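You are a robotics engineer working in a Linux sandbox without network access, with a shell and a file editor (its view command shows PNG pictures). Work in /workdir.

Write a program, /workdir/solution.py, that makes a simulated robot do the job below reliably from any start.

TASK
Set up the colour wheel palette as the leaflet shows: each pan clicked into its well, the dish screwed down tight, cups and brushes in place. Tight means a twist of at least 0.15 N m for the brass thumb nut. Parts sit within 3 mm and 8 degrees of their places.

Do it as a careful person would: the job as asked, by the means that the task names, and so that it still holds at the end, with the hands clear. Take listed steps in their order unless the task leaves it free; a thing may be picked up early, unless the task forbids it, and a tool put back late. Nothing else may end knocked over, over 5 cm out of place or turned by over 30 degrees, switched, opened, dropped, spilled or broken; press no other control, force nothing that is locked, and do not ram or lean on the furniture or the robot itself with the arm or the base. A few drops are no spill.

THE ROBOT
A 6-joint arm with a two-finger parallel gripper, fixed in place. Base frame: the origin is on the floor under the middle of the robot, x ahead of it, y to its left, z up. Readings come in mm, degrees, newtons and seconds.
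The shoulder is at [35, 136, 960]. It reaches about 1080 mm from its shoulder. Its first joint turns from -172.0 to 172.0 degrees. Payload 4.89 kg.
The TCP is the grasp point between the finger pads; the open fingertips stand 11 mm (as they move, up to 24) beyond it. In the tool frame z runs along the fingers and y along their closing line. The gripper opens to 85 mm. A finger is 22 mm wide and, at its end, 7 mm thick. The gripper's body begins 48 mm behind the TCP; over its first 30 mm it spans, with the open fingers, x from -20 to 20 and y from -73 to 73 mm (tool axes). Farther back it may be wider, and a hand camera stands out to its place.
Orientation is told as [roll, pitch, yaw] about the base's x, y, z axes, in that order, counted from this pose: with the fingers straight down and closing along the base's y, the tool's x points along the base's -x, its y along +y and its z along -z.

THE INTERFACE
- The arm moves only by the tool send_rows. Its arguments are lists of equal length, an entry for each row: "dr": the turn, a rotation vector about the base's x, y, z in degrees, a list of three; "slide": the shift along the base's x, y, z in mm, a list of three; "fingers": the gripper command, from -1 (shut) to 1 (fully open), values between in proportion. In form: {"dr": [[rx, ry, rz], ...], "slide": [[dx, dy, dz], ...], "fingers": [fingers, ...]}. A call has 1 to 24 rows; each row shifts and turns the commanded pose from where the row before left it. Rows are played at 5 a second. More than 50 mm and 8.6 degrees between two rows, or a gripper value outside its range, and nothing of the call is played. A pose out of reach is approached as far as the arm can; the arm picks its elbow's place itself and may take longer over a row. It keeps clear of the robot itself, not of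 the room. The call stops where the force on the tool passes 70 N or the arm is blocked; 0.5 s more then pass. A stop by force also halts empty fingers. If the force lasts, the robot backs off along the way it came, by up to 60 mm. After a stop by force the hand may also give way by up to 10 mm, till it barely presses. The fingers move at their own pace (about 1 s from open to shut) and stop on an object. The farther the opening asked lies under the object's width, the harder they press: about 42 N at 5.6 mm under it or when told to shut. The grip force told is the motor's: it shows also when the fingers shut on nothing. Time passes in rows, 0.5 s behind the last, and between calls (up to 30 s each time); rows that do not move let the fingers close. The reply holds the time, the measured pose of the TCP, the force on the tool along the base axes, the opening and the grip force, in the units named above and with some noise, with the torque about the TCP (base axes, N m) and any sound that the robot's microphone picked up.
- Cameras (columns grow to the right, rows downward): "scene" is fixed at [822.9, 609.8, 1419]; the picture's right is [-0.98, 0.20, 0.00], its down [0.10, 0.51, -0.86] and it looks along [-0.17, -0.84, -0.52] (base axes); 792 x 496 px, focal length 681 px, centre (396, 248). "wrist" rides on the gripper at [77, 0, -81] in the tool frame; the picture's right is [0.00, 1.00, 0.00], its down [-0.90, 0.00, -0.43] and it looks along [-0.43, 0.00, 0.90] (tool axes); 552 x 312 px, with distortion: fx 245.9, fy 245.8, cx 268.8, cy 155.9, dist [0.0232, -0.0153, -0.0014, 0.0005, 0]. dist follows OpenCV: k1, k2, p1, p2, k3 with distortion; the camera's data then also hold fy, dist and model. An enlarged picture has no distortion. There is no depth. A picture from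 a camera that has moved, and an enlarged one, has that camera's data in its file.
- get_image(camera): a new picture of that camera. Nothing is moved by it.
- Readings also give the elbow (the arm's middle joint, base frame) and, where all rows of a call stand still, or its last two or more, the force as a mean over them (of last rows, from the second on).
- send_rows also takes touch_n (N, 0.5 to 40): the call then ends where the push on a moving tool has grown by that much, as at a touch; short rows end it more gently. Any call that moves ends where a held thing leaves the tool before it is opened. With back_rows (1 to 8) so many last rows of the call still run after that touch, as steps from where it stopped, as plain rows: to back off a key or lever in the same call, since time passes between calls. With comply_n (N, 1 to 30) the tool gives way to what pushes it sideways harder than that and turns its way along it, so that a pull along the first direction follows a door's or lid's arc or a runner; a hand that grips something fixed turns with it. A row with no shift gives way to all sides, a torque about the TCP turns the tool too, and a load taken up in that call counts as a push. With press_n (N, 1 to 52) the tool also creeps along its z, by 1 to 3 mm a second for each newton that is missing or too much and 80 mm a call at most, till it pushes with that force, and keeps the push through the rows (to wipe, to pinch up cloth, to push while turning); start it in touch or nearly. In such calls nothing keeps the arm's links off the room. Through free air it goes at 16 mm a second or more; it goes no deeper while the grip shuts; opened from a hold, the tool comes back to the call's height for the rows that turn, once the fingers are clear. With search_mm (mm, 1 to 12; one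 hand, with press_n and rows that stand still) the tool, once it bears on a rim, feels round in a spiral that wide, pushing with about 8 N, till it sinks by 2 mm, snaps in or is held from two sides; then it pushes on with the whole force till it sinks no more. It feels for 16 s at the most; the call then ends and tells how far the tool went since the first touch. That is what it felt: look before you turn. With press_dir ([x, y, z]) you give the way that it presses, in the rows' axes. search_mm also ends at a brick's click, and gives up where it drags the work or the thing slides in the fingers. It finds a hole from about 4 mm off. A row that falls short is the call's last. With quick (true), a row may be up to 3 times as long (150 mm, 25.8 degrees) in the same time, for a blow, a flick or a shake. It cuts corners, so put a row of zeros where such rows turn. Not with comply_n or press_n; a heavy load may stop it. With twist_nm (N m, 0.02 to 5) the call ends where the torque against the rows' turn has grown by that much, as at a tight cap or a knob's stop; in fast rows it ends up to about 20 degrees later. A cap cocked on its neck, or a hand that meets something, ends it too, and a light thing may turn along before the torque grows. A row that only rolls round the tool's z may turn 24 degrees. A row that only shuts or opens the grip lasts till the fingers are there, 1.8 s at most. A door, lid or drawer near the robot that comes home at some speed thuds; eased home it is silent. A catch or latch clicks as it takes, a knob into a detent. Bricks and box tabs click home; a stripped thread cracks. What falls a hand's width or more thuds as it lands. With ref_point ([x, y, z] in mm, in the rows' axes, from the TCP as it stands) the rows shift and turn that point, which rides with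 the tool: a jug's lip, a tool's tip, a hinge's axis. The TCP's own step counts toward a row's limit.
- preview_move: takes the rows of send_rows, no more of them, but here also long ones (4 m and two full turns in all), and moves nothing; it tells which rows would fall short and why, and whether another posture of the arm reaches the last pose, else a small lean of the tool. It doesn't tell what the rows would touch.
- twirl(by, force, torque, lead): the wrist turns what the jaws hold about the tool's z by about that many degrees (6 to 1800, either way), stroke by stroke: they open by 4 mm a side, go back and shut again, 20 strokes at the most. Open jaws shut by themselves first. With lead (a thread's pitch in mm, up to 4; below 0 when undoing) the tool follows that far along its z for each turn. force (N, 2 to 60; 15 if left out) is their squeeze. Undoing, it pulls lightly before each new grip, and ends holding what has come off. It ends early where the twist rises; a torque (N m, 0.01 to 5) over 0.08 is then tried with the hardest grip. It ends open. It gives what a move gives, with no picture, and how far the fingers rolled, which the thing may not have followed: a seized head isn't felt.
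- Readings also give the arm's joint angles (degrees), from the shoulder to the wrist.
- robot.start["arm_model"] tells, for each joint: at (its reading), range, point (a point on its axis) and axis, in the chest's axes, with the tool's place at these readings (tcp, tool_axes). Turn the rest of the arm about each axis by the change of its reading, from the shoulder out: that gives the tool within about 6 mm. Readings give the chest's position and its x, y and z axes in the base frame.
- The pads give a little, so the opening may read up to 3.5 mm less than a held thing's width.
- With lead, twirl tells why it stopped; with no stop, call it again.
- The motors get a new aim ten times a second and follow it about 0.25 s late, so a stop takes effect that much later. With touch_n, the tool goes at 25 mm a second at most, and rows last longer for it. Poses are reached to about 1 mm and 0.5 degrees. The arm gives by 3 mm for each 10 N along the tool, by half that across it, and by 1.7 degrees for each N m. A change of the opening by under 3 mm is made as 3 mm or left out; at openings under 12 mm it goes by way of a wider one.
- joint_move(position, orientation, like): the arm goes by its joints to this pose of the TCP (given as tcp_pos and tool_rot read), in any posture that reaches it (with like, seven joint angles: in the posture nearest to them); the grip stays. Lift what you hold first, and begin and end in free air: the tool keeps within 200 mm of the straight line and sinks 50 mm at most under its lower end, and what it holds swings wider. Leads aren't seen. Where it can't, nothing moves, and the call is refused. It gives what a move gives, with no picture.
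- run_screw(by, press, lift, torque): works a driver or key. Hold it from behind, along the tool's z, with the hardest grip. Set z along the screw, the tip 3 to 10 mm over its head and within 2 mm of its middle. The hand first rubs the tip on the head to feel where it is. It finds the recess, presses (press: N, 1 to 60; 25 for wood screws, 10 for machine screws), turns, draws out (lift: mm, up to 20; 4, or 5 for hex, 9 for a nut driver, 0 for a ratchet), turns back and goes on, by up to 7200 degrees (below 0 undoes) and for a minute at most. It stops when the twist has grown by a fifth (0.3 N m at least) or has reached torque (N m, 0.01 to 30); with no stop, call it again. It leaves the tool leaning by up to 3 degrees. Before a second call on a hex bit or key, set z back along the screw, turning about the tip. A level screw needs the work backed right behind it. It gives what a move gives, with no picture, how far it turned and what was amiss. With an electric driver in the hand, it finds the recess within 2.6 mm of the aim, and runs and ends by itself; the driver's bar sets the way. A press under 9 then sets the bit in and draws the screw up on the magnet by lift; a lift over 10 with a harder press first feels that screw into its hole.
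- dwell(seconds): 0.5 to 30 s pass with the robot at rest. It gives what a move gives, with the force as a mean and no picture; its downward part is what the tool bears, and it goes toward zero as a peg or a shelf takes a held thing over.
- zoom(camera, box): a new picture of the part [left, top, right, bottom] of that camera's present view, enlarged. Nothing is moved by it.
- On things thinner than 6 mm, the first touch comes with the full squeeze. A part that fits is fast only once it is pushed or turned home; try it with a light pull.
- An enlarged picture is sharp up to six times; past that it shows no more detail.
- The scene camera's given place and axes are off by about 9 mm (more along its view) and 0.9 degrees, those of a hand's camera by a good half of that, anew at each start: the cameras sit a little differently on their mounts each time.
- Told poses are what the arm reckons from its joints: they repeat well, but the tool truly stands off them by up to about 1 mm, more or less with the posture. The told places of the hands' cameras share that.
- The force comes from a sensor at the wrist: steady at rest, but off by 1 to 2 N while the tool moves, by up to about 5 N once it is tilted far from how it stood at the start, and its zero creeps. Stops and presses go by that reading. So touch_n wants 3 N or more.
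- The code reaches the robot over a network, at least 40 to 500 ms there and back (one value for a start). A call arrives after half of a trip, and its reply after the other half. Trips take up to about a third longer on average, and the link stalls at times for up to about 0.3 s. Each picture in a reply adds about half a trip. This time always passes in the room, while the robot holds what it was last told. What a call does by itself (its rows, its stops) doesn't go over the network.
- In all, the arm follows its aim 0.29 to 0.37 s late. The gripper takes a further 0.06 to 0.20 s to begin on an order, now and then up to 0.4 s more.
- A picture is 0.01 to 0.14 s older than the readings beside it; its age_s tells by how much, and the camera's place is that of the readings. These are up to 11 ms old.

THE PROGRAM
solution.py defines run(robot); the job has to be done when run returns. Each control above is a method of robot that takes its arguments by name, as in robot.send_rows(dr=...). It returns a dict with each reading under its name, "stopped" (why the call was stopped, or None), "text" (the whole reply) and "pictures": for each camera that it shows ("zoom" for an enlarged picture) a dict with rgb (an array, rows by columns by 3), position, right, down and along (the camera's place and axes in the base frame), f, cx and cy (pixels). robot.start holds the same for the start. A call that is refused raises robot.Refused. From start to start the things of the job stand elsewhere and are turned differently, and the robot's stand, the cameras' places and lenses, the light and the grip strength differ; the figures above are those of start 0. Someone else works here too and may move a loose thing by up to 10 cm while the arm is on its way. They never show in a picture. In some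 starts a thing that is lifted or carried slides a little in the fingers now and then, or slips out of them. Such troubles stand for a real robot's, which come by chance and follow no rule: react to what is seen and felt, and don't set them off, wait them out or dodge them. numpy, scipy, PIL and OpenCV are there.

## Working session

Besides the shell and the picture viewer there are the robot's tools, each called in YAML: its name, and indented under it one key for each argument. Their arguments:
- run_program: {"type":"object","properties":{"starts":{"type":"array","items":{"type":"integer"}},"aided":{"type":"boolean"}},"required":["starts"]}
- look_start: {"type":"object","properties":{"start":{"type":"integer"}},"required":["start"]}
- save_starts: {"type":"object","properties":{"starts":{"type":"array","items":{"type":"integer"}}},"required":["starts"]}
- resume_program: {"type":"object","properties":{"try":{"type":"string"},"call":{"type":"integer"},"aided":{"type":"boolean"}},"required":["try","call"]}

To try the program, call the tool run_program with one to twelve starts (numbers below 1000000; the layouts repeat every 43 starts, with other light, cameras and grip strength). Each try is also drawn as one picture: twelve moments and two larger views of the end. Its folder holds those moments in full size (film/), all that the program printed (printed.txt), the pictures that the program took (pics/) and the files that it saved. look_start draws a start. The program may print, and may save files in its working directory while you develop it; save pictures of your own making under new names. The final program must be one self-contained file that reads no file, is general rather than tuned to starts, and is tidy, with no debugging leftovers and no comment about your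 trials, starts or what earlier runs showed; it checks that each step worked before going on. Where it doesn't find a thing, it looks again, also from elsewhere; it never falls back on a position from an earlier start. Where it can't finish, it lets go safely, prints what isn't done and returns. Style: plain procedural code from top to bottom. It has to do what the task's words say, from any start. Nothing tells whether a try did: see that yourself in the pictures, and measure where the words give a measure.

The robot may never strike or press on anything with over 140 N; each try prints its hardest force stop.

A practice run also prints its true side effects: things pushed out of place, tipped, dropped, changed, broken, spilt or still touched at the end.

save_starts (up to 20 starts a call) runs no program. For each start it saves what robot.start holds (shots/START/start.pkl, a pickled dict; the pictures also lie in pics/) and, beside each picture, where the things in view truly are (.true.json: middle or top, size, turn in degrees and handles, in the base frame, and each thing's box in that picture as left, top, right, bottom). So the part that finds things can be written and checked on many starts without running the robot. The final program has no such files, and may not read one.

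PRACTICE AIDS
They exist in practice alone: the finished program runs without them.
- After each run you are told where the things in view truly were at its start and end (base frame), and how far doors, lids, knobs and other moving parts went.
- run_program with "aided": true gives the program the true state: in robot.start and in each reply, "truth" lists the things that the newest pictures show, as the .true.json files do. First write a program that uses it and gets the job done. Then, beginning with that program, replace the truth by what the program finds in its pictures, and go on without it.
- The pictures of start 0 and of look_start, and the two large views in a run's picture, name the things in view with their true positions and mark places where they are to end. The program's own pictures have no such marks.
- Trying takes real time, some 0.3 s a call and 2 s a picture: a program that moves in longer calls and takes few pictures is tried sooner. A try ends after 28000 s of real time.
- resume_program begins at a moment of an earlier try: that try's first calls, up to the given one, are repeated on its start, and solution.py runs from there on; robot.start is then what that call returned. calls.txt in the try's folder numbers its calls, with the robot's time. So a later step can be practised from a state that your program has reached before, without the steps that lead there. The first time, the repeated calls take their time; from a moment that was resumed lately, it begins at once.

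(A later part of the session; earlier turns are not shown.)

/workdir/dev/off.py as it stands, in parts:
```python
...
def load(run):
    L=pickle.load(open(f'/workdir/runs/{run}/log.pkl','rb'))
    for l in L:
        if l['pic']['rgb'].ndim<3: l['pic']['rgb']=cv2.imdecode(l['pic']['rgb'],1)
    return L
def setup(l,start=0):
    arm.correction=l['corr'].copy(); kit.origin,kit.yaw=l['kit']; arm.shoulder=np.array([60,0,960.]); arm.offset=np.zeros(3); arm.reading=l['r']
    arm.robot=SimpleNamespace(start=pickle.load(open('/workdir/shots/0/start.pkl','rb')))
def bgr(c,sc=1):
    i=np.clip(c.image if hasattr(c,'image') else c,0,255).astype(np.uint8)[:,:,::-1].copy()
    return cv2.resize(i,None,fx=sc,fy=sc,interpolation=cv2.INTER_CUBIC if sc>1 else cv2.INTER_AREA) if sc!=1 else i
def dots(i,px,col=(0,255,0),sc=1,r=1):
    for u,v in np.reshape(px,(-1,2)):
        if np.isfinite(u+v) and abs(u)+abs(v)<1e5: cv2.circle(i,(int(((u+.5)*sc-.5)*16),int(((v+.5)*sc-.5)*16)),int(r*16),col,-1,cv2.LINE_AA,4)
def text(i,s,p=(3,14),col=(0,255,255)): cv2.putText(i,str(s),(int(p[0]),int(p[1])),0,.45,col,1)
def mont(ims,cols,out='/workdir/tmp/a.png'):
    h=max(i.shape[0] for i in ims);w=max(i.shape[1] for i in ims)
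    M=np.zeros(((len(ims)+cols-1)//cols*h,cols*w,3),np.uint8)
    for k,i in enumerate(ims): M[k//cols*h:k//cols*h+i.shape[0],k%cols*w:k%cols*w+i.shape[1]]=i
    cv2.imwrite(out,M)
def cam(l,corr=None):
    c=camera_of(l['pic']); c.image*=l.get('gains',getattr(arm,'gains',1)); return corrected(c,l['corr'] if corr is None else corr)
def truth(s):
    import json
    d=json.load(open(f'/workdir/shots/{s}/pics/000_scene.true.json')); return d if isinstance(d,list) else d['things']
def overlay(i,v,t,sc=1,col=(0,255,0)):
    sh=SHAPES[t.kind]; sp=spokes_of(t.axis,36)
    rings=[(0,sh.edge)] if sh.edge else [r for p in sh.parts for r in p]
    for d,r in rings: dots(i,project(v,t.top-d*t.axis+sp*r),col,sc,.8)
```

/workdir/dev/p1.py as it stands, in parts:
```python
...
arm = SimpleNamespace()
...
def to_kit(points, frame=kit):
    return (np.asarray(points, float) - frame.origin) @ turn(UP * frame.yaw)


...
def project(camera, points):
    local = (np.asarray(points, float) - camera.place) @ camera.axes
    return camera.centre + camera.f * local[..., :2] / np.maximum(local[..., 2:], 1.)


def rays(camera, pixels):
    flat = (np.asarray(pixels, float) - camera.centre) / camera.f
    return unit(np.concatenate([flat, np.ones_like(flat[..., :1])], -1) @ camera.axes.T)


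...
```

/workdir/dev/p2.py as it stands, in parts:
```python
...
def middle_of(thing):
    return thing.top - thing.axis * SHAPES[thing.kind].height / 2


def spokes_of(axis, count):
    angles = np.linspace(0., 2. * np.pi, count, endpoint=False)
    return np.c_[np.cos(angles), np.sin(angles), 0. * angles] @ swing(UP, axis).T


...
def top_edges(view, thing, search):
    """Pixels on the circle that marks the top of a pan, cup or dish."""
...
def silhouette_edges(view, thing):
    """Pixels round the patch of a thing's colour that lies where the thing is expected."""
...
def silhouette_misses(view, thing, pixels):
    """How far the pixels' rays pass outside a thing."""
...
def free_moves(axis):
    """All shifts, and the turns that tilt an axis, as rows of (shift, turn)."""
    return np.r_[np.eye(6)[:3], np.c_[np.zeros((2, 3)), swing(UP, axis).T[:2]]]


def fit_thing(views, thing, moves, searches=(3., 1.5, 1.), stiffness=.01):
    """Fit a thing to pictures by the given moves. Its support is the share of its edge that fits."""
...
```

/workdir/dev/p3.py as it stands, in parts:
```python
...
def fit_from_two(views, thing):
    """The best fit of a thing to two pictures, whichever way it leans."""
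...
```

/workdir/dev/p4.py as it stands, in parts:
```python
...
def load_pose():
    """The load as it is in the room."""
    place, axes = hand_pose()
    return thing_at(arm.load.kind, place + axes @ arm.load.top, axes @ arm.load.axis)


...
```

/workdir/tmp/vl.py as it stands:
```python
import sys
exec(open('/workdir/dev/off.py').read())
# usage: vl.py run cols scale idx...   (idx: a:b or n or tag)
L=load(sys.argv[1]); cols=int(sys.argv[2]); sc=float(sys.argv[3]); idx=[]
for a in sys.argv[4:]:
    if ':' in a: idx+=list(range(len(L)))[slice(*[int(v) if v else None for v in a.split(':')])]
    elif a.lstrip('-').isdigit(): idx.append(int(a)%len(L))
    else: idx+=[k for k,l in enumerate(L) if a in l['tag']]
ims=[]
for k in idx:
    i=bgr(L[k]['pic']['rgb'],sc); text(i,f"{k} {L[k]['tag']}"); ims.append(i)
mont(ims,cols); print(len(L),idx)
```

```bash
cd /workdir && ls runs/012_start7/ runs/012_start7/film; ls runs/ | tail -5; sed -n 1,60p runs/012_start7/log.txt | cut -c1-150; grep -n "" runs/012_start7/calls.txt | sed -n 1,5p
```

```text
runs/012_start7/:
calls.txt
film
film.png
log.pkl
log.txt
pics
printed.txt
solution.py

runs/012_start7/film:
00_0s.png
01_76s.png
02_154s.png
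03_298s.png
04_565s.png
05_772s.png
06_1176s.png
07_1608s.png
08_2083s.png
09_2431s.png
10_2839s.png
11_3231s.png
011_start24
011_start25
011_start29
011_start4
012_start7
[1 7] match 0.779959212296004 [596.5 233.    0. ] -90.0
[31 30] block [594.78 240.39   0.   -90.     6.77   0.51  -6.05   0.42  -0.19  -0.02] inl 579 631
[31 30] note rear cup [194. -75. 795.] 0.96 None
[31 30] note brown pan [-212.  -83.  762.] 1.0 None
[31 30] note orange pan [ -37. -153.  753.] 1.0 None
[31 30] note green pan [-152. -183.  753.] 1.0 None
[31 30] note pink pan [-244.   60.  762.] 0.99 None
[31 30] note teal pan [  5. 147. 762.] 0.98 None
[31 30] note front cup [189.  52. 794.] 0.93 None
[31 30] note grey pan [-77. 147. 765.] 0.99 None
[31 30] note nut [196. 116. 776.] 0.0 None
[31 30] note yellow pan [ -18. -241.  750.] 0.92 None
[36 39] note dish [363. 159. 769.] 0.58 None
[41 43] note red brush [335.  -7. 761.] 0.0 None
[41 43] note blue brush [257.  -9. 761.] 0.0 None
[41 43] note green brush [296. -10. 761.] 0.0 None
[46 47] note purple pan [-188.  157.  760.] 0.96 None
[51 51] note blue pan [-269.  -12.  763.] 1.0 None
[51 51] note red pan [-330.   68.  761.] 0.99 None
[56 55] note black pan [-265. -126.  763.] 1.0 None
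[56 55] note beige pan [-325. -144.  760.] 1.0 None
[58 60]   standing 1.0 1.0 dz -0.7 tilt 0
[58 60] inspect yellow pan [ -14.5 -231.2  757. ] tilt 0 sup 1.0
[58 60] pick yellow pan lean 0 tilt 0 at [ -15. -231.  772.] [278.  20.   1.]
[59 62]   still [-0.2  0.1  0. ] 0.9
[59 70] travel room 11.5
[60 74]   load ([-0.2, 0.0, 0.0], 2.9, 0.62) ([-1.4, -0.0, 1.7], 4.5, 0.68)
[60 79]   feel yellow pan [0. 0. 0.] left 0.3 False [0.4, -0.5, 14.3]
[61 80]   load ([-0.2, -0.0, -0.1], 0.0, 0.68) ([-0.4, -0.0, 0.2], 0.5, 0.69)
[61 88]   feel yellow pan [ 2. -0.  0.] left 0.6 False [-3.3, -0.6, 12.3]
[62 90]   load ([-0.1, -0.0, -0.0], 0.0, 0.66) ([-0.8, -0.0, 0.9], 1.1, 0.68)
[62 97]   feel yellow pan [-2.  0. -0.] left 3.8 False [0.5, 1.1, 12.1]
[63 99]   load ([-0.0, 0.0, 1.6], 0.0, 0.39) ([-1.7, -0.0, 1.6], 8.5, 0.77)
[63 106]   feel yellow pan [0. 2. 0.] left 3.0 False [0.1, -2.3, 10.4]
[64 108]   load ([1.6, -0.0, -2.1], 0.0, 0.78) ([1.5, -0.0, -1.9], 0.3, 0.79)
[64 115]   feel yellow pan [-0. -2.  0.] left 5.6 False [-3.6, -0.1, 16.6]
[65 117]   load ([-0.3, 0.0, -0.0], 0.0, 0.71) ([-0.9, -0.0, 0.8], 0.7, 0.73)
[65 124]   feel yellow pan [ 4. -0.  0.] left 5.0 False [-4.8, -0.4, 14.6]
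[66 126]   load ([-0.0, 0.0, 0.4], 6.7, 0.6) ([-1.1, -0.0, 1.8], 7.9, 0.65)
[66 133]   feel yellow pan [-4.  0. -0.] left 4.9 False [-2.8, -1.3, 14.5]
[66 134] TROUBLE yellow pan it doesn't go in
[66 134] aside yellow pan [-200.    0.  766.]
[67 138]   load ([-0.1, -0.0, 0.0], 2.4, 0.59) ([-0.6, -0.0, 1.2], 3.6, 0.71)
[67 141] STOP stopped in row 7: the force on the tool changed by as much as was aske [593.3, 440.2, 779.9]
[69 145]   standing 1.0 1.0 dz -0.7 tilt 0
[69 145] inspect yellow pan [-200.6   -1.7  766. ] tilt 0 sup 1.0
[69 145] pick yellow pan lean 0 tilt 0 at [-201.   -2.  781.] [582. -16.   1.]
[70 149]   still [ 0.1 -0.1  0. ] 0.97
[71 157]   load ([0.9, 0.0, -0.0], 0.0, 0.21) ([-0.8, 0.0, 4.4], 0.4, 0.95)
[71 164]   feel yellow pan [0. 0. 0.] left 3.1 False [-2.1, 0.0, 10.2]
[72 166]   load ([0.0, -0.0, -0.0], 0.0, 0.15) ([-1.0, -0.0, 4.4], 2.3, 0.89)
[72 175]   feel yellow pan [1.4 1.4 0. ] left -1.5 False [-0.5, 0.0, 8.8]
[73 176]   load ([0.1, -0.0, -0.9], 0.0, 0.66) ([1.9, 0.0, -3.3], 2.4, 0.8)
[73 184] ['heard: snap']
[73 185]   feel yellow pan [-1.4 -1.4  0. ] left 0.7 True [2.2, 3.6, 11.5]
[75 192]   standing 1.0 1.0 dz -0.5 tilt 1
[75 192] inspect yellow pan [-40.3  75.5 788. ] tilt 0 sup 1.0
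[75 192] DONE yellow pan
[77 195]   standing 1.0 1.0 dz -0.5 tilt 0
[77 195] inspect orange pan [ -36.5 -152.4  757. ] tilt 0 sup 1.0
1:1 5.0 s send_rows
2:2 7.2 s send_rows
3:3 7.2 s zoom
4:4 7.6 s zoom
5:5 7.7 s zoom
```

View /workdir/start0/pics/000_scene.png

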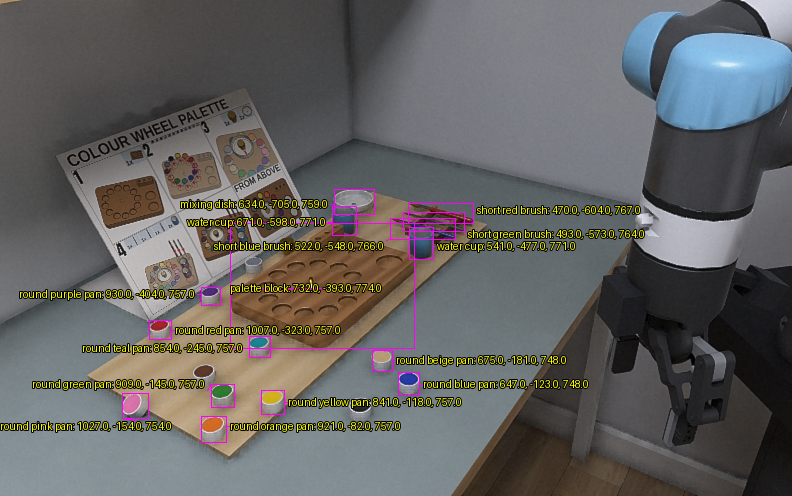

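```bash
cd /workdir && python3 tmp/vl.py 012_start7 3 0.8 472:475 485:488 515:522 && sed -n '/^\[519/,/^\[522/p' runs/012_start7/log.txt | cut -c1-170
```

```text
565 [472, 473, 474, 485, 486, 487, 515, 516, 517, 518, 519, 520, 521]
[519 3092]   still [-0.2  0.2  0. ] 0.41
[520 3106]   load ([-1.7, 0.0, 0.0], 0.0, 0.13) ([0.9, 0.0, 11.9], 6.8, 0.43)
[520 3115]   feel green brush [0. 0. 0.] left -4.3 False [-0.5, -0.9, -1.6]
[522 3121] not there green brush
```

View /workdir/tmp/a.png

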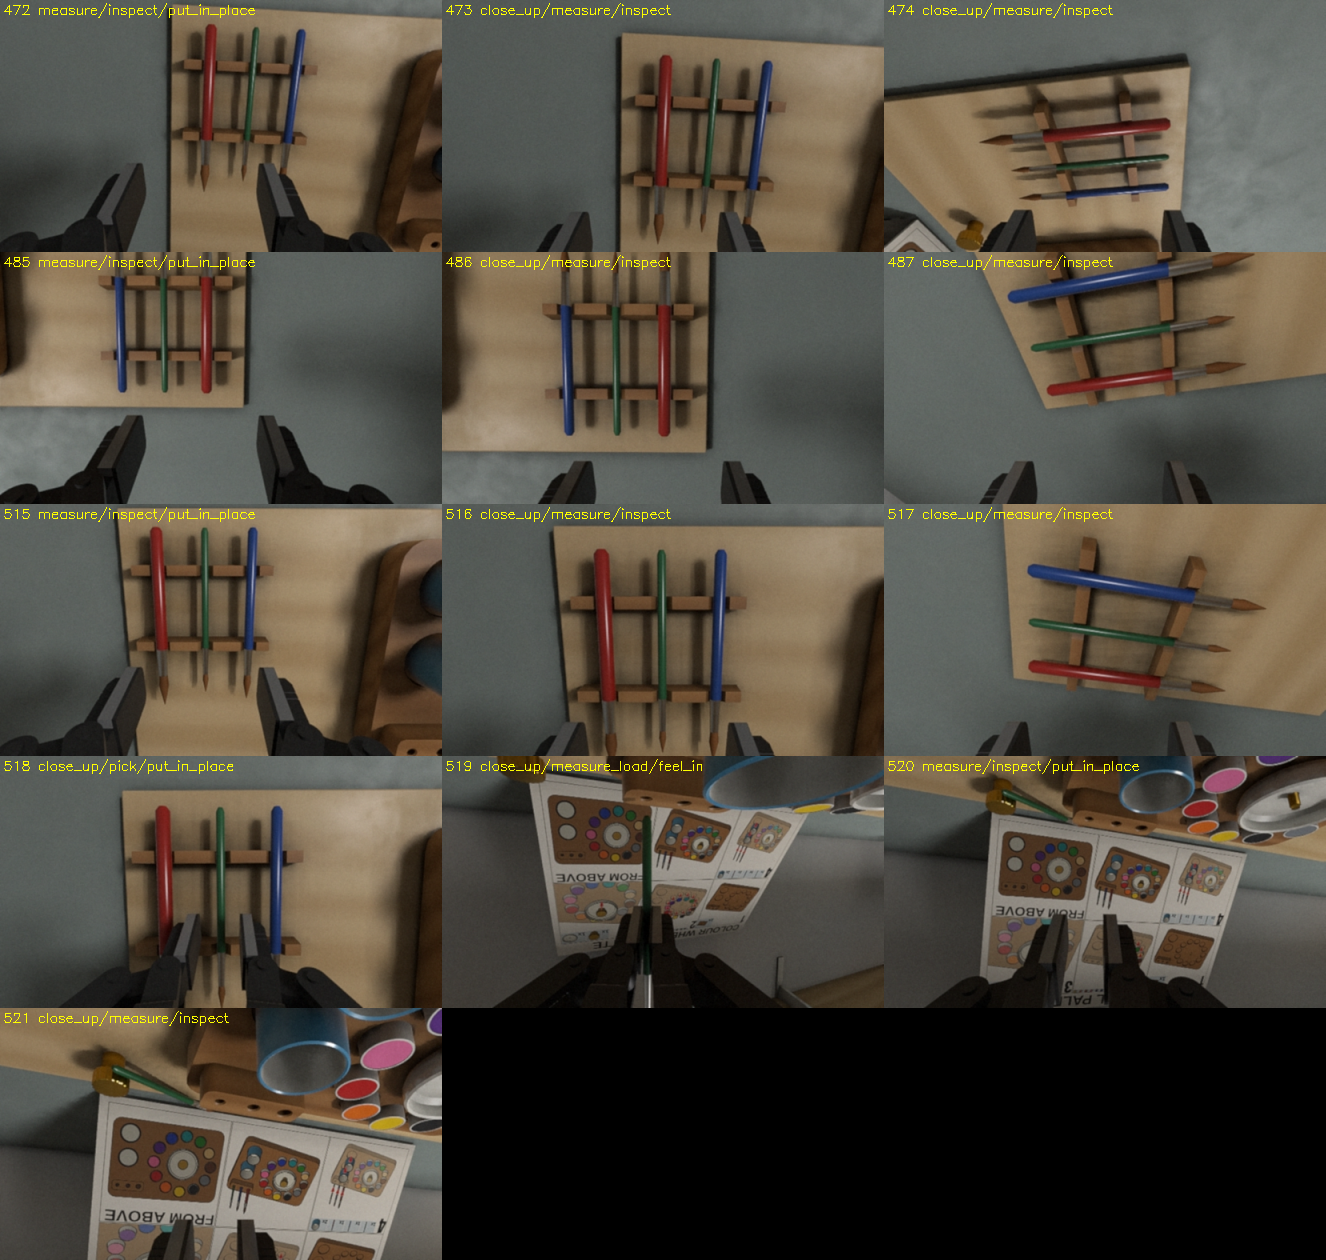

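```bash
cd /workdir && cat > tmp/b1.py <<'EOF'
exec(open('dev/off.py').read())
L=load('012_start7')
ims=[]
for name,(a,b) in (('red brush',(473,474)),('green brush',(516,517))):
    l=L[a]; setup(l); vars(station).update(l['station'])
    vs=[cam(L[a]),cam(L[b])]
    t=fit_from_two(vs,l['things'][name])
    print(name,to_kit(t.top),t.axis,t.support)
    for v in vs:
        e=silhouette_edges(v,t); m=silhouette_misses(v,t,e)
        # along-axis coordinate
        s=rays(v,e); n=np.cross(s,t.axis); 
        dep=-np.einsum('ij,ij->i',np.cross(v.place-t.top,s),np.cross(t.axis,s))/ (np.linalg.norm(n,axis=1)**2)
        print([ (int(d),round(float(np.mean(m[(dep>=d)&(dep<d+10)])),1)) for d in range(-10,110,10) if ((dep>=d)&(dep<d+10)).any()])
        i=bgr(v,2); dots(i,e,(0,255,255),2,.7); overlay(i,v,t,2); 
        c=project(v,middle_of(t))*2; x,y=int(c[0]),int(c[1]); i=cv2.copyMakeBorder(i,300,300,300,300,0)[y+300-220:y+300+220,x+300-260:x+300+260]; ims.append(i)
mont(ims,2)
for t in truth(7):
    if 'brush' in t['name']: print(t)
EOF
python3 tmp/b1.py
```

```text
  two [np.float64(0.3)]
red brush [332.685 -10.562 765.463] [ 1.    -0.002 -0.025] 0.3006960588529352
[(-10, -0.2), (0, -0.5), (10, -0.7), (20, -0.8), (30, -0.9), (40, -0.8), (50, -0.8), (60, 0.0), (70, -0.8), (80, -0.8), (90, -0.9), (100, -0.2)]
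[(-10, -0.8), (0, -0.8), (10, -0.8), (20, -1.0), (30, -1.2), (40, -2.3), (50, -2.6), (60, -2.2), (70, -1.9), (80, -1.0), (90, -1.0)]
  two [np.float64(0.46)]
green brush [294.682 -11.341 763.945] [ 1.    -0.003 -0.003] 0.46100935650167474
[(-10, -0.1), (0, -0.5), (10, -0.7), (20, -0.8), (30, -0.8), (40, -0.9), (50, -0.9), (60, -0.3), (70, -0.9), (80, -0.9), (90, -1.0)]
[(-10, -0.0), (0, -0.7), (10, -0.9), (20, -0.9), (30, -0.9), (40, -0.9), (50, -0.7), (60, -0.6), (70, -0.8), (80, -0.9), (90, -1.0)]
{'name': 'short red brush', 'centre': [560.0, -94.0, 767.0], 'size': [10.0, 10.0, 155.0], 'yaw': -90.0, 'tilt': 90, 'foot_top_z': [762.0, 772.0], 'box': [456, 113, 521, 158]}
{'name': 'short blue brush', 'centre': [557.0, -18.0, 766.0], 'size': [8.0, 8.0, 149.0], 'yaw': -90.0, 'tilt': 90, 'foot_top_z': [762.0, 770.0], 'box': [432, 137, 494, 182]}
{'name': 'short green brush', 'centre': [554.0, -56.0, 764.0], 'size': [6.0, 6.0, 143.0], 'yaw': -90.0, 'tilt': 90, 'foot_top_z': [761.0, 767.0], 'box': [448, 128, 507, 170]}
```

View /workdir/tmp/a.png

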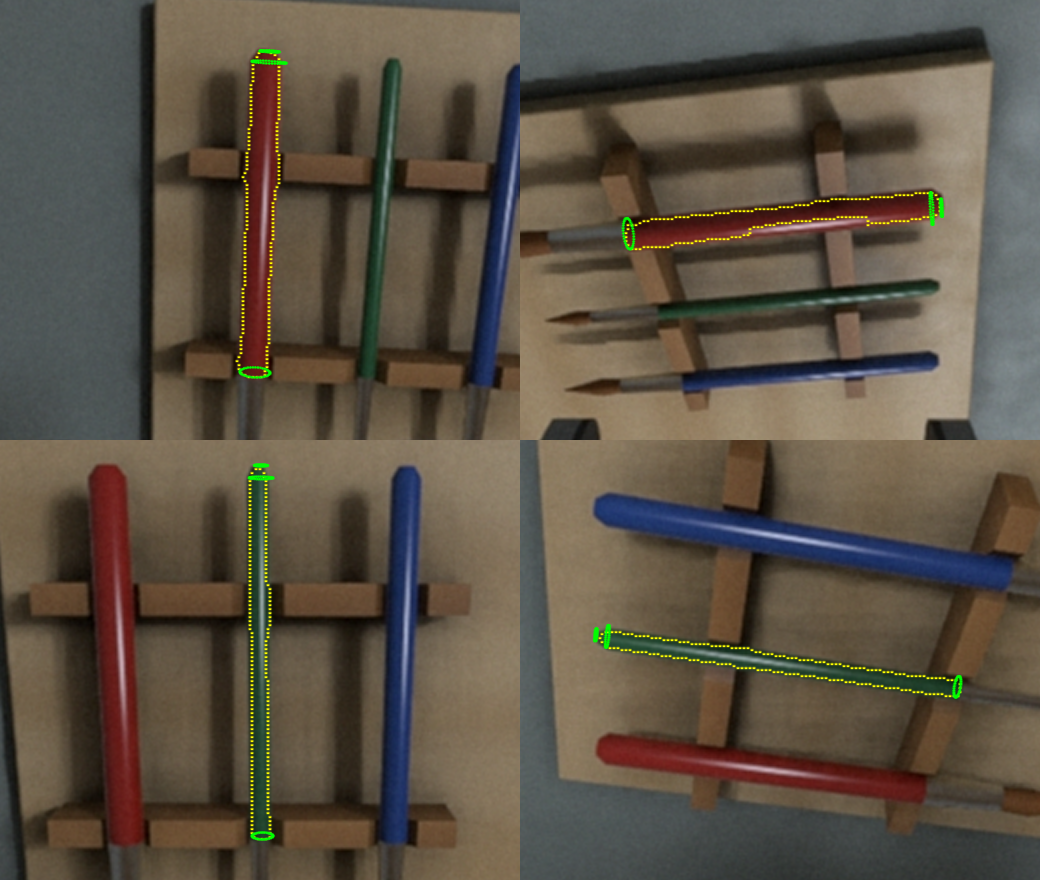

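```bash
cd /workdir && python3 - <<'EOF'
import re
L=open('runs/012_start7/log.txt').read().split('\n')
idx=[]
for i,l in enumerate(L):
    if '  still' in l:
        for m in L[i+1:i+5]:
            if '  load' in m: print(m); idx.append(int(m[1:].split()[0])-1); break
print(*idx)
open('tmp/idx','w').write(' '.join(map(str,idx)))
EOF
python3 tmp/vl.py 012_start7 5 0.55 $(cat tmp/idx)
```

```text
[60 74]   load ([-0.2, 0.0, 0.0], 2.9, 0.62) ([-1.4, -0.0, 1.7], 4.5, 0.68)
[71 157]   load ([0.9, 0.0, -0.0], 0.0, 0.21) ([-0.8, 0.0, 4.4], 0.4, 0.95)
[79 207]   load ([-0.0, -0.0, 0.1], 0.0, 0.6) ([-2.3, -0.0, 3.1], 2.3, 0.81)
[90 290]   load ([-0.0, 0.0, 0.1], 0.0, 0.85) ([-1.0, 0.0, 1.5], 1.3, 0.92)
[101 384]   load ([-1.7, -0.0, 2.1], 1.3, 0.85) ([-1.9, 0.0, 2.3], 1.6, 0.85)
[111 470]   load ([-0.0, -0.0, 0.4], 3.9, 0.8) ([-0.4, -0.0, 1.0], 4.5, 0.82)
[121 537]   load ([0.0, 0.0, 1.4], 0.0, 0.22) ([-0.5, 0.0, 5.3], 1.5, 0.39)
[127 572]   load ([-0.2, -0.0, 0.0], 0.0, 0.92) ([-0.9, -0.0, 0.9], 0.9, 0.95)
[133 603]   load ([-0.0, 0.0, 0.9], 0.0, 0.53) ([14.5, 0.0, -18.1], 11.0, 0.47)
[144 695]   load ([-0.0, -0.0, 0.0], 0.0, 0.82) ([16.1, -0.0, -21.0], 13.3, 0.43)
[155 766]   load ([-0.0, -0.0, 0.6], 0.1, 0.81) ([-0.7, 0.0, 1.5], 1.3, 0.87)
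[166 828]   load ([-0.0, -0.0, 0.4], 0.0, 0.97) ([-0.4, 0.0, 0.8], 0.4, 0.98)
[177 915]   load ([-0.1, 0.0, 0.6], 0.0, 0.63) ([-2.0, 0.0, 3.1], 2.3, 0.79)
[188 998]   load ([-0.0, -0.0, 0.8], 0.0, 0.92) ([-0.2, -0.0, 1.1], 0.2, 0.92)
[199 1092]   load ([-0.4, 0.0, 0.2], 0.0, 0.96) ([-0.9, 0.0, 0.9], 0.5, 0.99)
[208 1151]   load ([-0.0, 0.0, -0.0], 0.0, 0.17) ([-0.1, 0.0, 4.0], 0.1, 0.95)
[219 1241]   load ([-0.0, 0.0, -0.3], 0.9, 0.8) ([0.3, -0.0, -0.7], 1.3, 0.81)
[230 1326]   load ([-0.1, 0.0, 0.1], 0.2, 0.97) ([-0.4, -0.0, 0.5], 0.1, 0.98)
[238 1367]   load ([0.2, -0.0, -0.0], 0.1, 0.98) ([0.3, 0.0, -0.1], 0.3, 0.98)
[248 1431]   load ([0.0, -0.0, -0.0], 0.0, 0.9) ([0.2, -0.0, -0.3], 0.4, 0.9)
[256 1489]   load ([0.0, -0.0, 0.1], 5.8, 0.58) ([-2.2, -0.0, 2.9], 4.2, 0.69)
[265 1552]   load ([-0.8, -0.0, 0.1], 4.4, 0.7) ([-2.2, 0.0, 1.8], 3.3, 0.78)
[276 1653]   load ([-0.1, 0.0, 0.1], 0.0, 0.84) ([15.4, -0.0, -19.9], 12.9, 0.39)
[287 1750]   load ([-0.1, 0.0, 0.8], 0.0, 0.71) ([-1.3, -0.0, 2.4], 1.7, 0.8)
[298 1838]   load ([0.5, -0.0, -0.0], 0.0, 0.88) ([1.0, -0.0, -0.7], 0.7, 0.89)
[309 1917]   load ([-0.7, -0.0, 0.5], 0.0, 0.94) ([-1.1, 0.0, 1.0], 0.6, 0.95)
[320 1998]   load ([-0.2, 0.0, 0.1], 0.0, 0.89) ([-1.0, 0.0, 1.1], 1.0, 0.93)
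[331 2081]   load ([-0.0, 0.0, 0.4], 0.0, 0.93) ([-0.4, -0.0, 0.9], 0.6, 0.95)
[350 2179]   load ([-0.3, -0.0, 0.0], 0.1, 0.73) ([15.2, 0.0, -20.3], 12.2, 0.49)
[361 2261]   load ([-0.1, -0.0, 0.7], 0.0, 0.55) ([14.7, 0.0, -18.7], 11.5, 0.46)
[372 2343]   load ([-0.1, 0.0, -0.6], 0.0, 0.72) ([18.0, 0.0, -23.9], 15.0, 0.36)
[383 2418]   load ([0.0, 0.0, 0.4], 0.1, 0.67) ([14.7, 0.0, -18.8], 11.8, 0.38)
[394 2486]   load ([0.0, 0.0, 0.6], 0.1, 0.89) ([16.4, -0.0, -20.7], 13.3, 0.35)
[403 2552]   load ([-0.1, -0.0, 0.0], 4.5, 0.88) ([16.8, 0.0, -21.9], 16.6, 0.35)
[414 2637]   load ([0.4, 0.0, 0.0], 0.0, 0.86) ([16.8, 0.0, -21.4], 13.9, 0.41)
[421 2678]   load ([-2.3, 0.0, 2.8], 1.5, 0.77) ([-2.4, 0.0, 2.9], 1.8, 0.78)
[429 2727]   load ([-0.3, 0.0, 0.0], 0.0, 0.5) ([-2.5, 0.0, 3.0], 3.2, 0.74)
[440 2807]   load ([0.0, -0.0, 0.0], 0.0, 0.89) ([15.8, 0.0, -20.6], 13.2, 0.4)
[448 2854]   load ([0.0, -0.0, -0.9], 0.0, 0.75) ([0.7, 0.0, -1.7], 0.9, 0.78)
[456 2904]   load ([0.1, -0.0, 0.5], 0.1, 0.34) ([0.9, 2.4, 0.6], 3.0, 0.61)
[464 2959]   load ([-0.1, -0.0, 0.1], 0.0, 0.78) ([-0.6, 0.0, 0.7], 0.5, 0.78)
[470 2987]   load ([0.5, 0.0, 0.1], 0.4, 0.85) ([0.5, -0.0, 0.1], 0.5, 0.84)
[520 3106]   load ([-1.7, 0.0, 0.0], 0.0, 0.13) ([0.9, 0.0, 11.9], 6.8, 0.43)
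59 70 78 89 100 110 120 126 132 143 154 165 176 187 198 207 218 229 237 247 255 264 275 286 297 308 319 330 349 360 371 382 393 402 413 420 428 439 447 455 463 469 519
565 [59, 70, 78, 89, 100, 110, 120, 126, 132, 143, 154, 165, 176, 187, 198, 207, 218, 229, 237, 247, 255, 264, 275, 286, 297, 308, 319, 330, 349, 360, 371, 382, 393, 402, 413, 420, 428, 439, 447, 455, 463, 469, 519]
```

View /workdir/tmp/a.png

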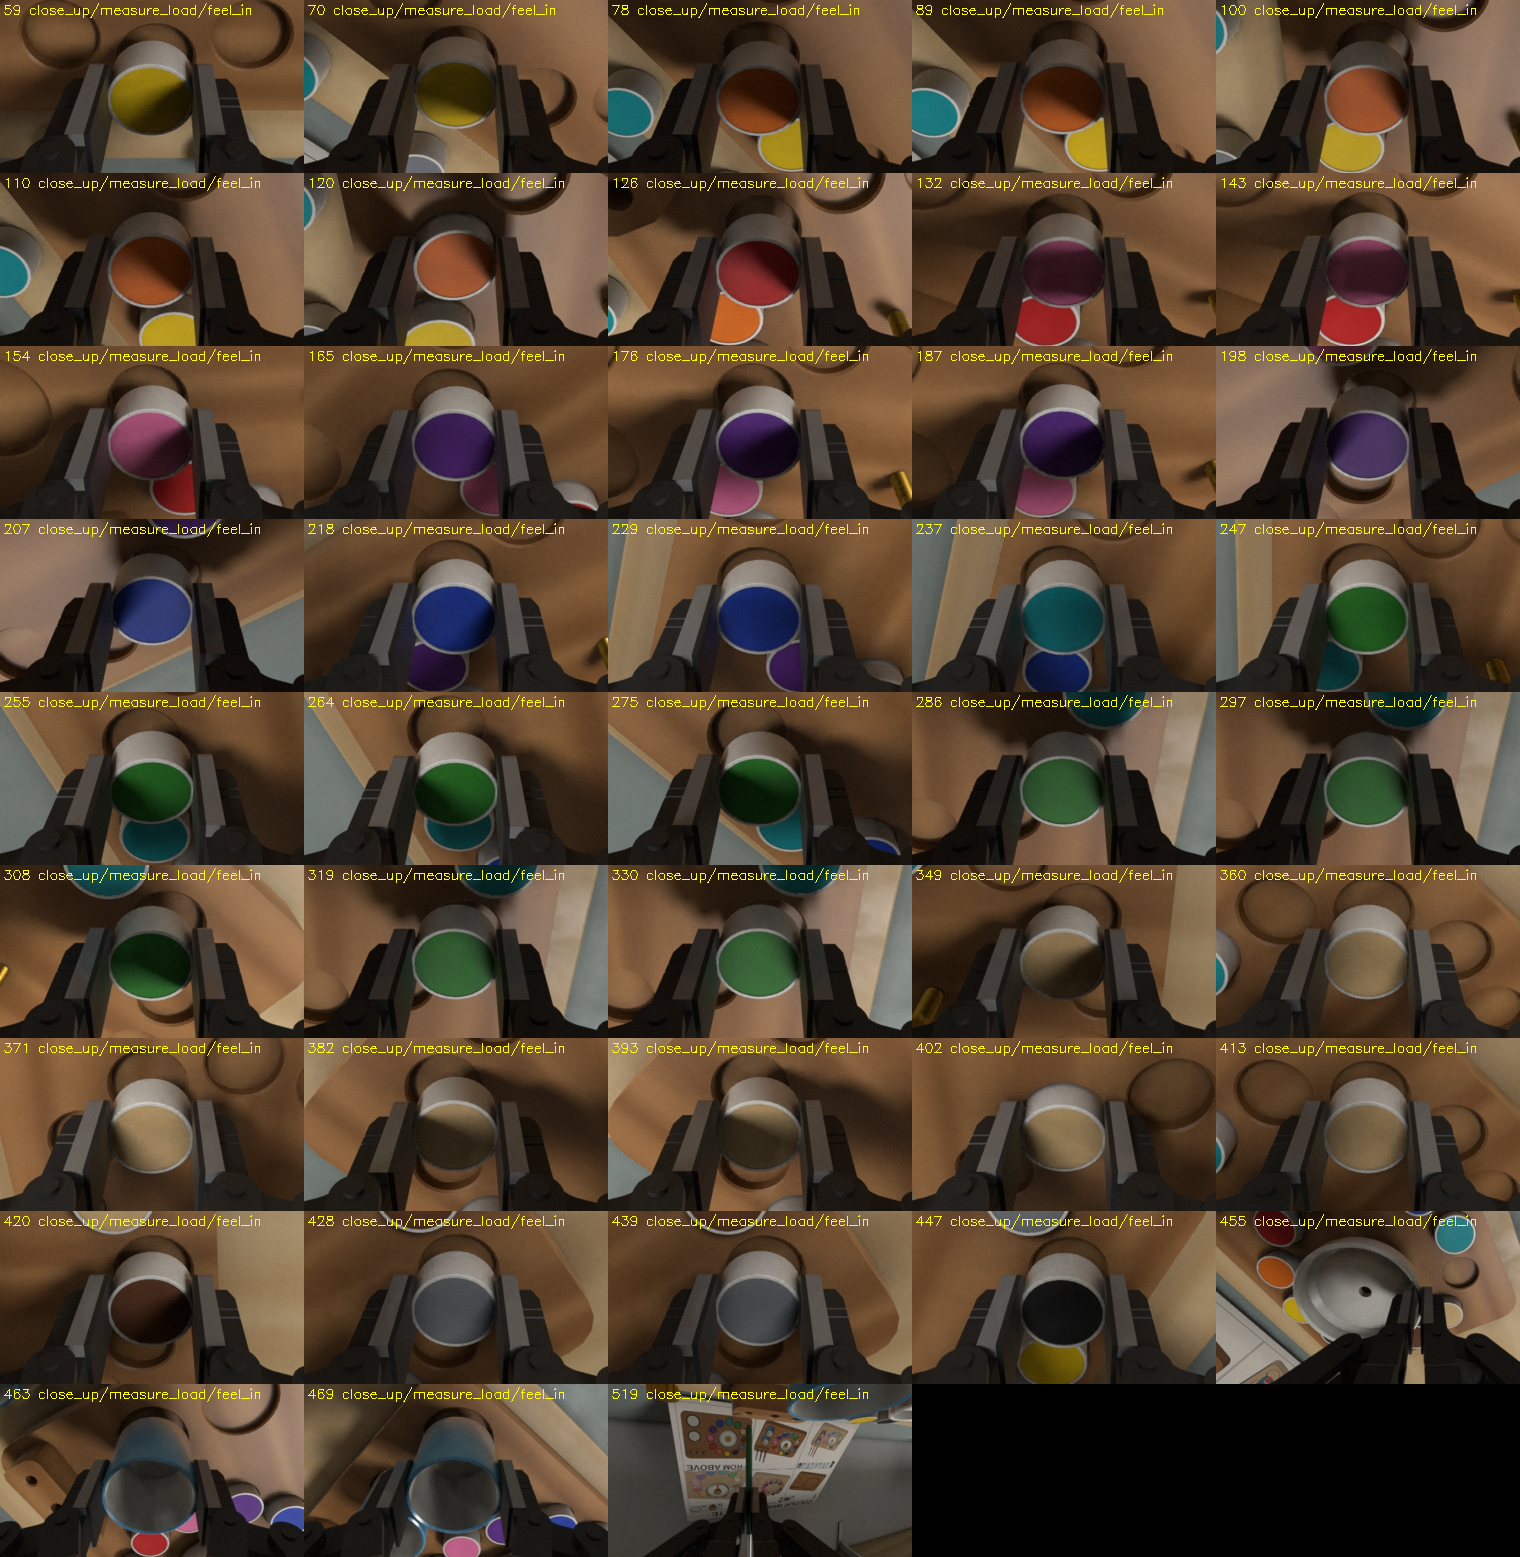

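```bash
cd /workdir && sed -n 105,156p runs/012_start7/log.txt | cut -c1-170; cat runs/012_start7/printed.txt | tail -12 | cut -c1-300; grep -c . runs/012_start7/calls.txt; grep -h "feel" runs/012_start7/log.txt | grep pan | awk '{print}' | sed -E 's/.*left (\S+) (\S+) \[(.*), (.*), (.*)\]/\1 \2 \5/' | sort -n | awk '$1<1.6' | tr '\n' ';'
```

```text
[99 366] pick orange pan lean 0 tilt 0 at [-200.   -1.  781.] [582. -71.   1.]
[100 371]   still [0.  0.2 0. ] 0.99
[101 384]   load ([-1.7, -0.0, 2.1], 1.3, 0.85) ([-1.9, 0.0, 2.3], 1.6, 0.85)
[101 394]   feel orange pan [0. 0. 0.] left 2.0 False [-5.3, -0.2, 16.7]
[101 395] ['heard: snap']
[102 395]   load ([1.2, -0.0, -1.8], 0.0, 0.73) ([1.3, 0.0, -1.9], 0.2, 0.73)
[102 404]   feel orange pan [0. 2. 0.] left 0.7 False [2.6, -0.7, 6.5]
[103 406]   load ([-0.1, -0.0, 1.4], 0.0, 0.63) ([-1.7, -0.0, 3.5], 2.1, 0.76)
[103 415]   feel orange pan [-0. -2.  0.] left -1.9 False [3.3, 0.0, 4.3]
[104 416]   load ([2.4, 0.0, -2.1], 0.0, 0.68) ([2.8, -0.0, -2.7], 1.1, 0.69)
[104 425]   feel orange pan [-2.  0.  0.] left 1.3 False [1.2, 0.3, 11.0]
[105 427]   load ([-2.6, 0.0, 4.3], 2.5, 0.78) ([-2.7, -0.0, 4.4], 2.6, 0.78)
[105 436]   feel orange pan [ 2. -0. -0.] left -1.3 False [3.0, 0.1, 3.7]
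[106 437]   load ([1.8, 0.0, -0.9], 0.0, 0.69) ([2.0, 0.0, -1.2], 0.1, 0.7)
[106 446]   feel orange pan [0. 4. 0.] left 2.3 False [-0.1, -1.7, 13.1]
[106 448] STOP stopped in row 4: the held thing left the tool; the commanded pose is  [658.7, 247.6, 816.7]
[106 448] LOST orange pan 0.0
[106 448] TROUBLE orange pan it is not in the fingers
[106 448] LOST orange pan 0.0
[108 452]   standing 1.0 1.0 dz -6.5 tilt 1
[109 456]   two [1.0, 1.0, 1.0]
[109 456] inspect orange pan [ -6.8  64.4 787.4] tilt 0 sup 1.0
[109 456] pick orange pan lean 0 tilt 0 at [ -7.  64. 802.] [540. -54.   1.]
[110 458]   still [-0.3  0.2  0. ] 1.0
[110 468] ['heard: pop']
[111 470]   load ([-0.0, -0.0, 0.4], 3.9, 0.8) ([-0.4, -0.0, 1.0], 4.5, 0.82)
[111 472]   feel orange pan [0. 0. 0.] left 4.4 False [-1.3, -0.2, 14.8]
[112 474]   load ([-0.7, 0.0, -0.0], 3.4, 0.93) ([-0.6, -0.0, -0.3], 3.6, 0.93)
[112 482]   feel orange pan [0.9 1.8 0. ] left 4.6 False [-2.5, 0.0, 13.2]
[113 483]   load ([0.3, 0.0, -0.1], 1.0, 0.87) ([1.0, 0.0, -1.0], 1.9, 0.91)
[113 489]   feel orange pan [-0.9 -1.8  0. ] left 5.0 False [-3.5, -0.9, 15.9]
[114 491]   load ([-0.1, -0.0, 0.3], 0.0, 0.9) ([-0.5, -0.0, 0.8], 0.3, 0.92)
[114 498]   feel orange pan [-1.8  0.9  0. ] left 4.5 False [-2.4, -0.9, 14.0]
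[115 500]   load ([-0.1, -0.0, -0.2], 0.0, 0.95) ([0.1, -0.0, -0.5], 0.4, 0.96)
[115 507]   feel orange pan [ 1.8 -0.9 -0. ] left 4.7 False [-3.0, -0.5, 15.5]
[116 508]   load ([-0.2, 0.0, -0.0], 0.1, 0.96) ([-0.1, 0.0, -0.2], 0.5, 0.97)
[116 517] ['heard: snap']
[116 517]   feel orange pan [1.8 3.6 0. ] left -1.2 True [2.0, 3.7, 10.0]
[118 524]   standing 1.0 1.0 dz -6.7 tilt 1
[119 527]   two [0.99, 0.99, 0.99]
[119 527] inspect orange pan [ -7.4  67.6 787.4] tilt 0 sup 0.99
[119 527] pick orange pan lean 0 tilt 0 at [ -7.  68. 802.] [544. -78.   1.]
[120 530]   still [-0.1  0.1  0. ] 1.0
[121 537]   load ([0.0, 0.0, 1.4], 0.0, 0.22) ([-0.5, 0.0, 5.3], 1.5, 0.39)
[121 546]   feel orange pan [0. 0. 0.] left 0.4 False [4.0, 1.8, 2.0]
[121 548] STOP stopped in row 3: the held thing left the tool; the commanded pose is  [660.2, 242.7, 817.4]
[121 548] LOST orange pan 0.0
[121 548] TROUBLE orange pan it is not in the fingers
[121 548] LOST orange pan 0.0
[123 553]   standing 1.0 1.0 dz -0.7 tilt 0
[123 553] inspect orange pan [ -2.8  64.7 788. ] tilt 0 sup 1.0
[123 553] DONE orange pan
The green pan is not in place: it doesn't go in.
The nut is not in place: there is no clear way.
The red brush is not in place: it is not to be found.
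The blue brush is not in place: it is not to be found.
The green brush is not in place: it is not to be found.
real 2772 pics 565

 SUMMARY done 14 ['green pan', 'nut', 'red brush', 'blue brush', 'green brush'] troubles ["66 yellow pan: it doesn't go in", "85 orange pan: it doesn't go in", "96 orange pan: it doesn't go in", '106 orange pan: it is not in the fingers', '121 orange pan: it is not in the fingers', "139 pink pan: it
2670
-2.4 True 13.1;-2.1 True 10.3;-2.0 False 8.3;-1.9 False 4.3;-1.8 False 8.2;-1.5 False 8.8;-1.4 False 8.6;-1.4 True 10.9;-1.3 False 3.7;-1.2 True 10.0;-1.0 True 13.0;-0.7 True 12.4;-0.4 False 12.1;-0.4 True 11.8;-0.4 True 13.5;-0.4 True 14.4;-0.4 True 15.3;-0.3 False 12.8;-0.3 True 14.2;-0.2 False 10.9;-0.1 False 12.4;-0.1 False 7.7;-0.1 True 11.8;0.1 False 12.6;0.1 False 7.7;0.2 False 15.9;0.3 False 14.3;0.3 False 14.8;0.3 False 18.0;0.4 False 2.0;0.5 False 14.9;0.6 False 12.3;0.7 False 6.5;0.7 True 11.5;0.8 False 14.5;0.9 False 12.2;1.0 False 14.7;1.0 False 16.1;1.0 False 16.3;1.0 False 18.1;1.3 False 11.0;1.4 False 15.5;1.4 False 20.2;
```

```bash
cd /workdir && sed -n '/^\[455/,/^\[460 2932\] DONE/p' runs/012_start7/log.txt | cut -c1-170; cat > tmp/b2.py <<'EOF'
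exec(open('dev/off.py').read())
L=load('012_start7')
ims=[]
for k in (455,456,457):
    l=L[k]; setup(l); arm.offset=l['offset']; arm.load=l['load']; v=cam(l)
    t=load_pose(); i=bgr(v,1.3); overlay(i,v,t,1.3); text(i,k)
    f=fit_thing([v],t,free_moves(t.axis),(8.,4.,2.,1.),stiffness=.05); overlay(i,v,f,1.3,(0,0,255)); dots(i,top_edges(v,f,2.),(0,255,255),1.3,1)
    for d in (15,17): dots(i,project(v,f.top-d*f.axis+4.5*spokes_of(f.axis,12)),(255,0,255),1.3,.7)
    print(to_kit(t.top),to_kit(f.top),f.axis,f.support)
    ims.append(i)
for k in (452,453,454):
    l=L[k]; v=cam(l); i=bgr(v,1.3); overlay(i,v,L[454]['things']['dish'],1.3); ims.append(i)
mont(ims,2)
EOF
python3 tmp/b2.py
```

```text
[455 2893]   still [ 0.2 -0.4  0. ] 0.64
[456 2904]   load ([0.1, -0.0, 0.5], 0.1, 0.34) ([0.9, 2.4, 0.6], 3.0, 0.61)
[456 2911] STOP stopped in row 3: the force on the tool changed by as much as was aske [560.2, 298.9, 829.7]
[456 2911]   feel dish [0. 0. 0.] left 18.8 False [0.9, 0.5, -1.7]
[457 2912]   load ([-0.2, -0.0, -0.8], 1.7, 0.64) ([-0.4, -0.3, -1.1], 1.2, 0.64)
[457 2919] STOP stopped in row 2: the force on the tool changed by as much as was aske [560.3, 300.8, 830.1]
[457 2919]   feel dish [0.9 1.8 0. ] left 18.9 False [1.1, 0.4, -1.0]
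[458 2920]   load ([-0.0, -0.0, -0.5], 1.4, 0.58) ([-0.3, -0.3, -0.5], 1.0, 0.61)
[458 2926] STOP stopped in row 11: the force on the tool changed by as much as was ask [558.6, 296.3, 813.9]
[458 2926]   feel dish [-0.9 -1.8  0. ] left 2.6 False [1.2, -0.1, 0.3]
[460 2932]   standing 0.93 0.91 dz 0.5 tilt 1
[460 2932] inspect dish [-39.9   0.1 797. ] tilt 0 sup 0.91
[460 2932] DONE dish
[-39.629   1.098 823.965] [-39.981  -1.46  823.39 ] [ 0.041 -0.03   0.999] 0.6101807391267361
[-40.075  -0.02  823.914] [-40.315   0.341 824.982] [-0.021 -0.     1.   ] 0.6393679920116364
[-42.033   0.005 823.706] [-42.186   0.39  824.193] [-0.012  0.009  1.   ] 0.6058711064718818
```

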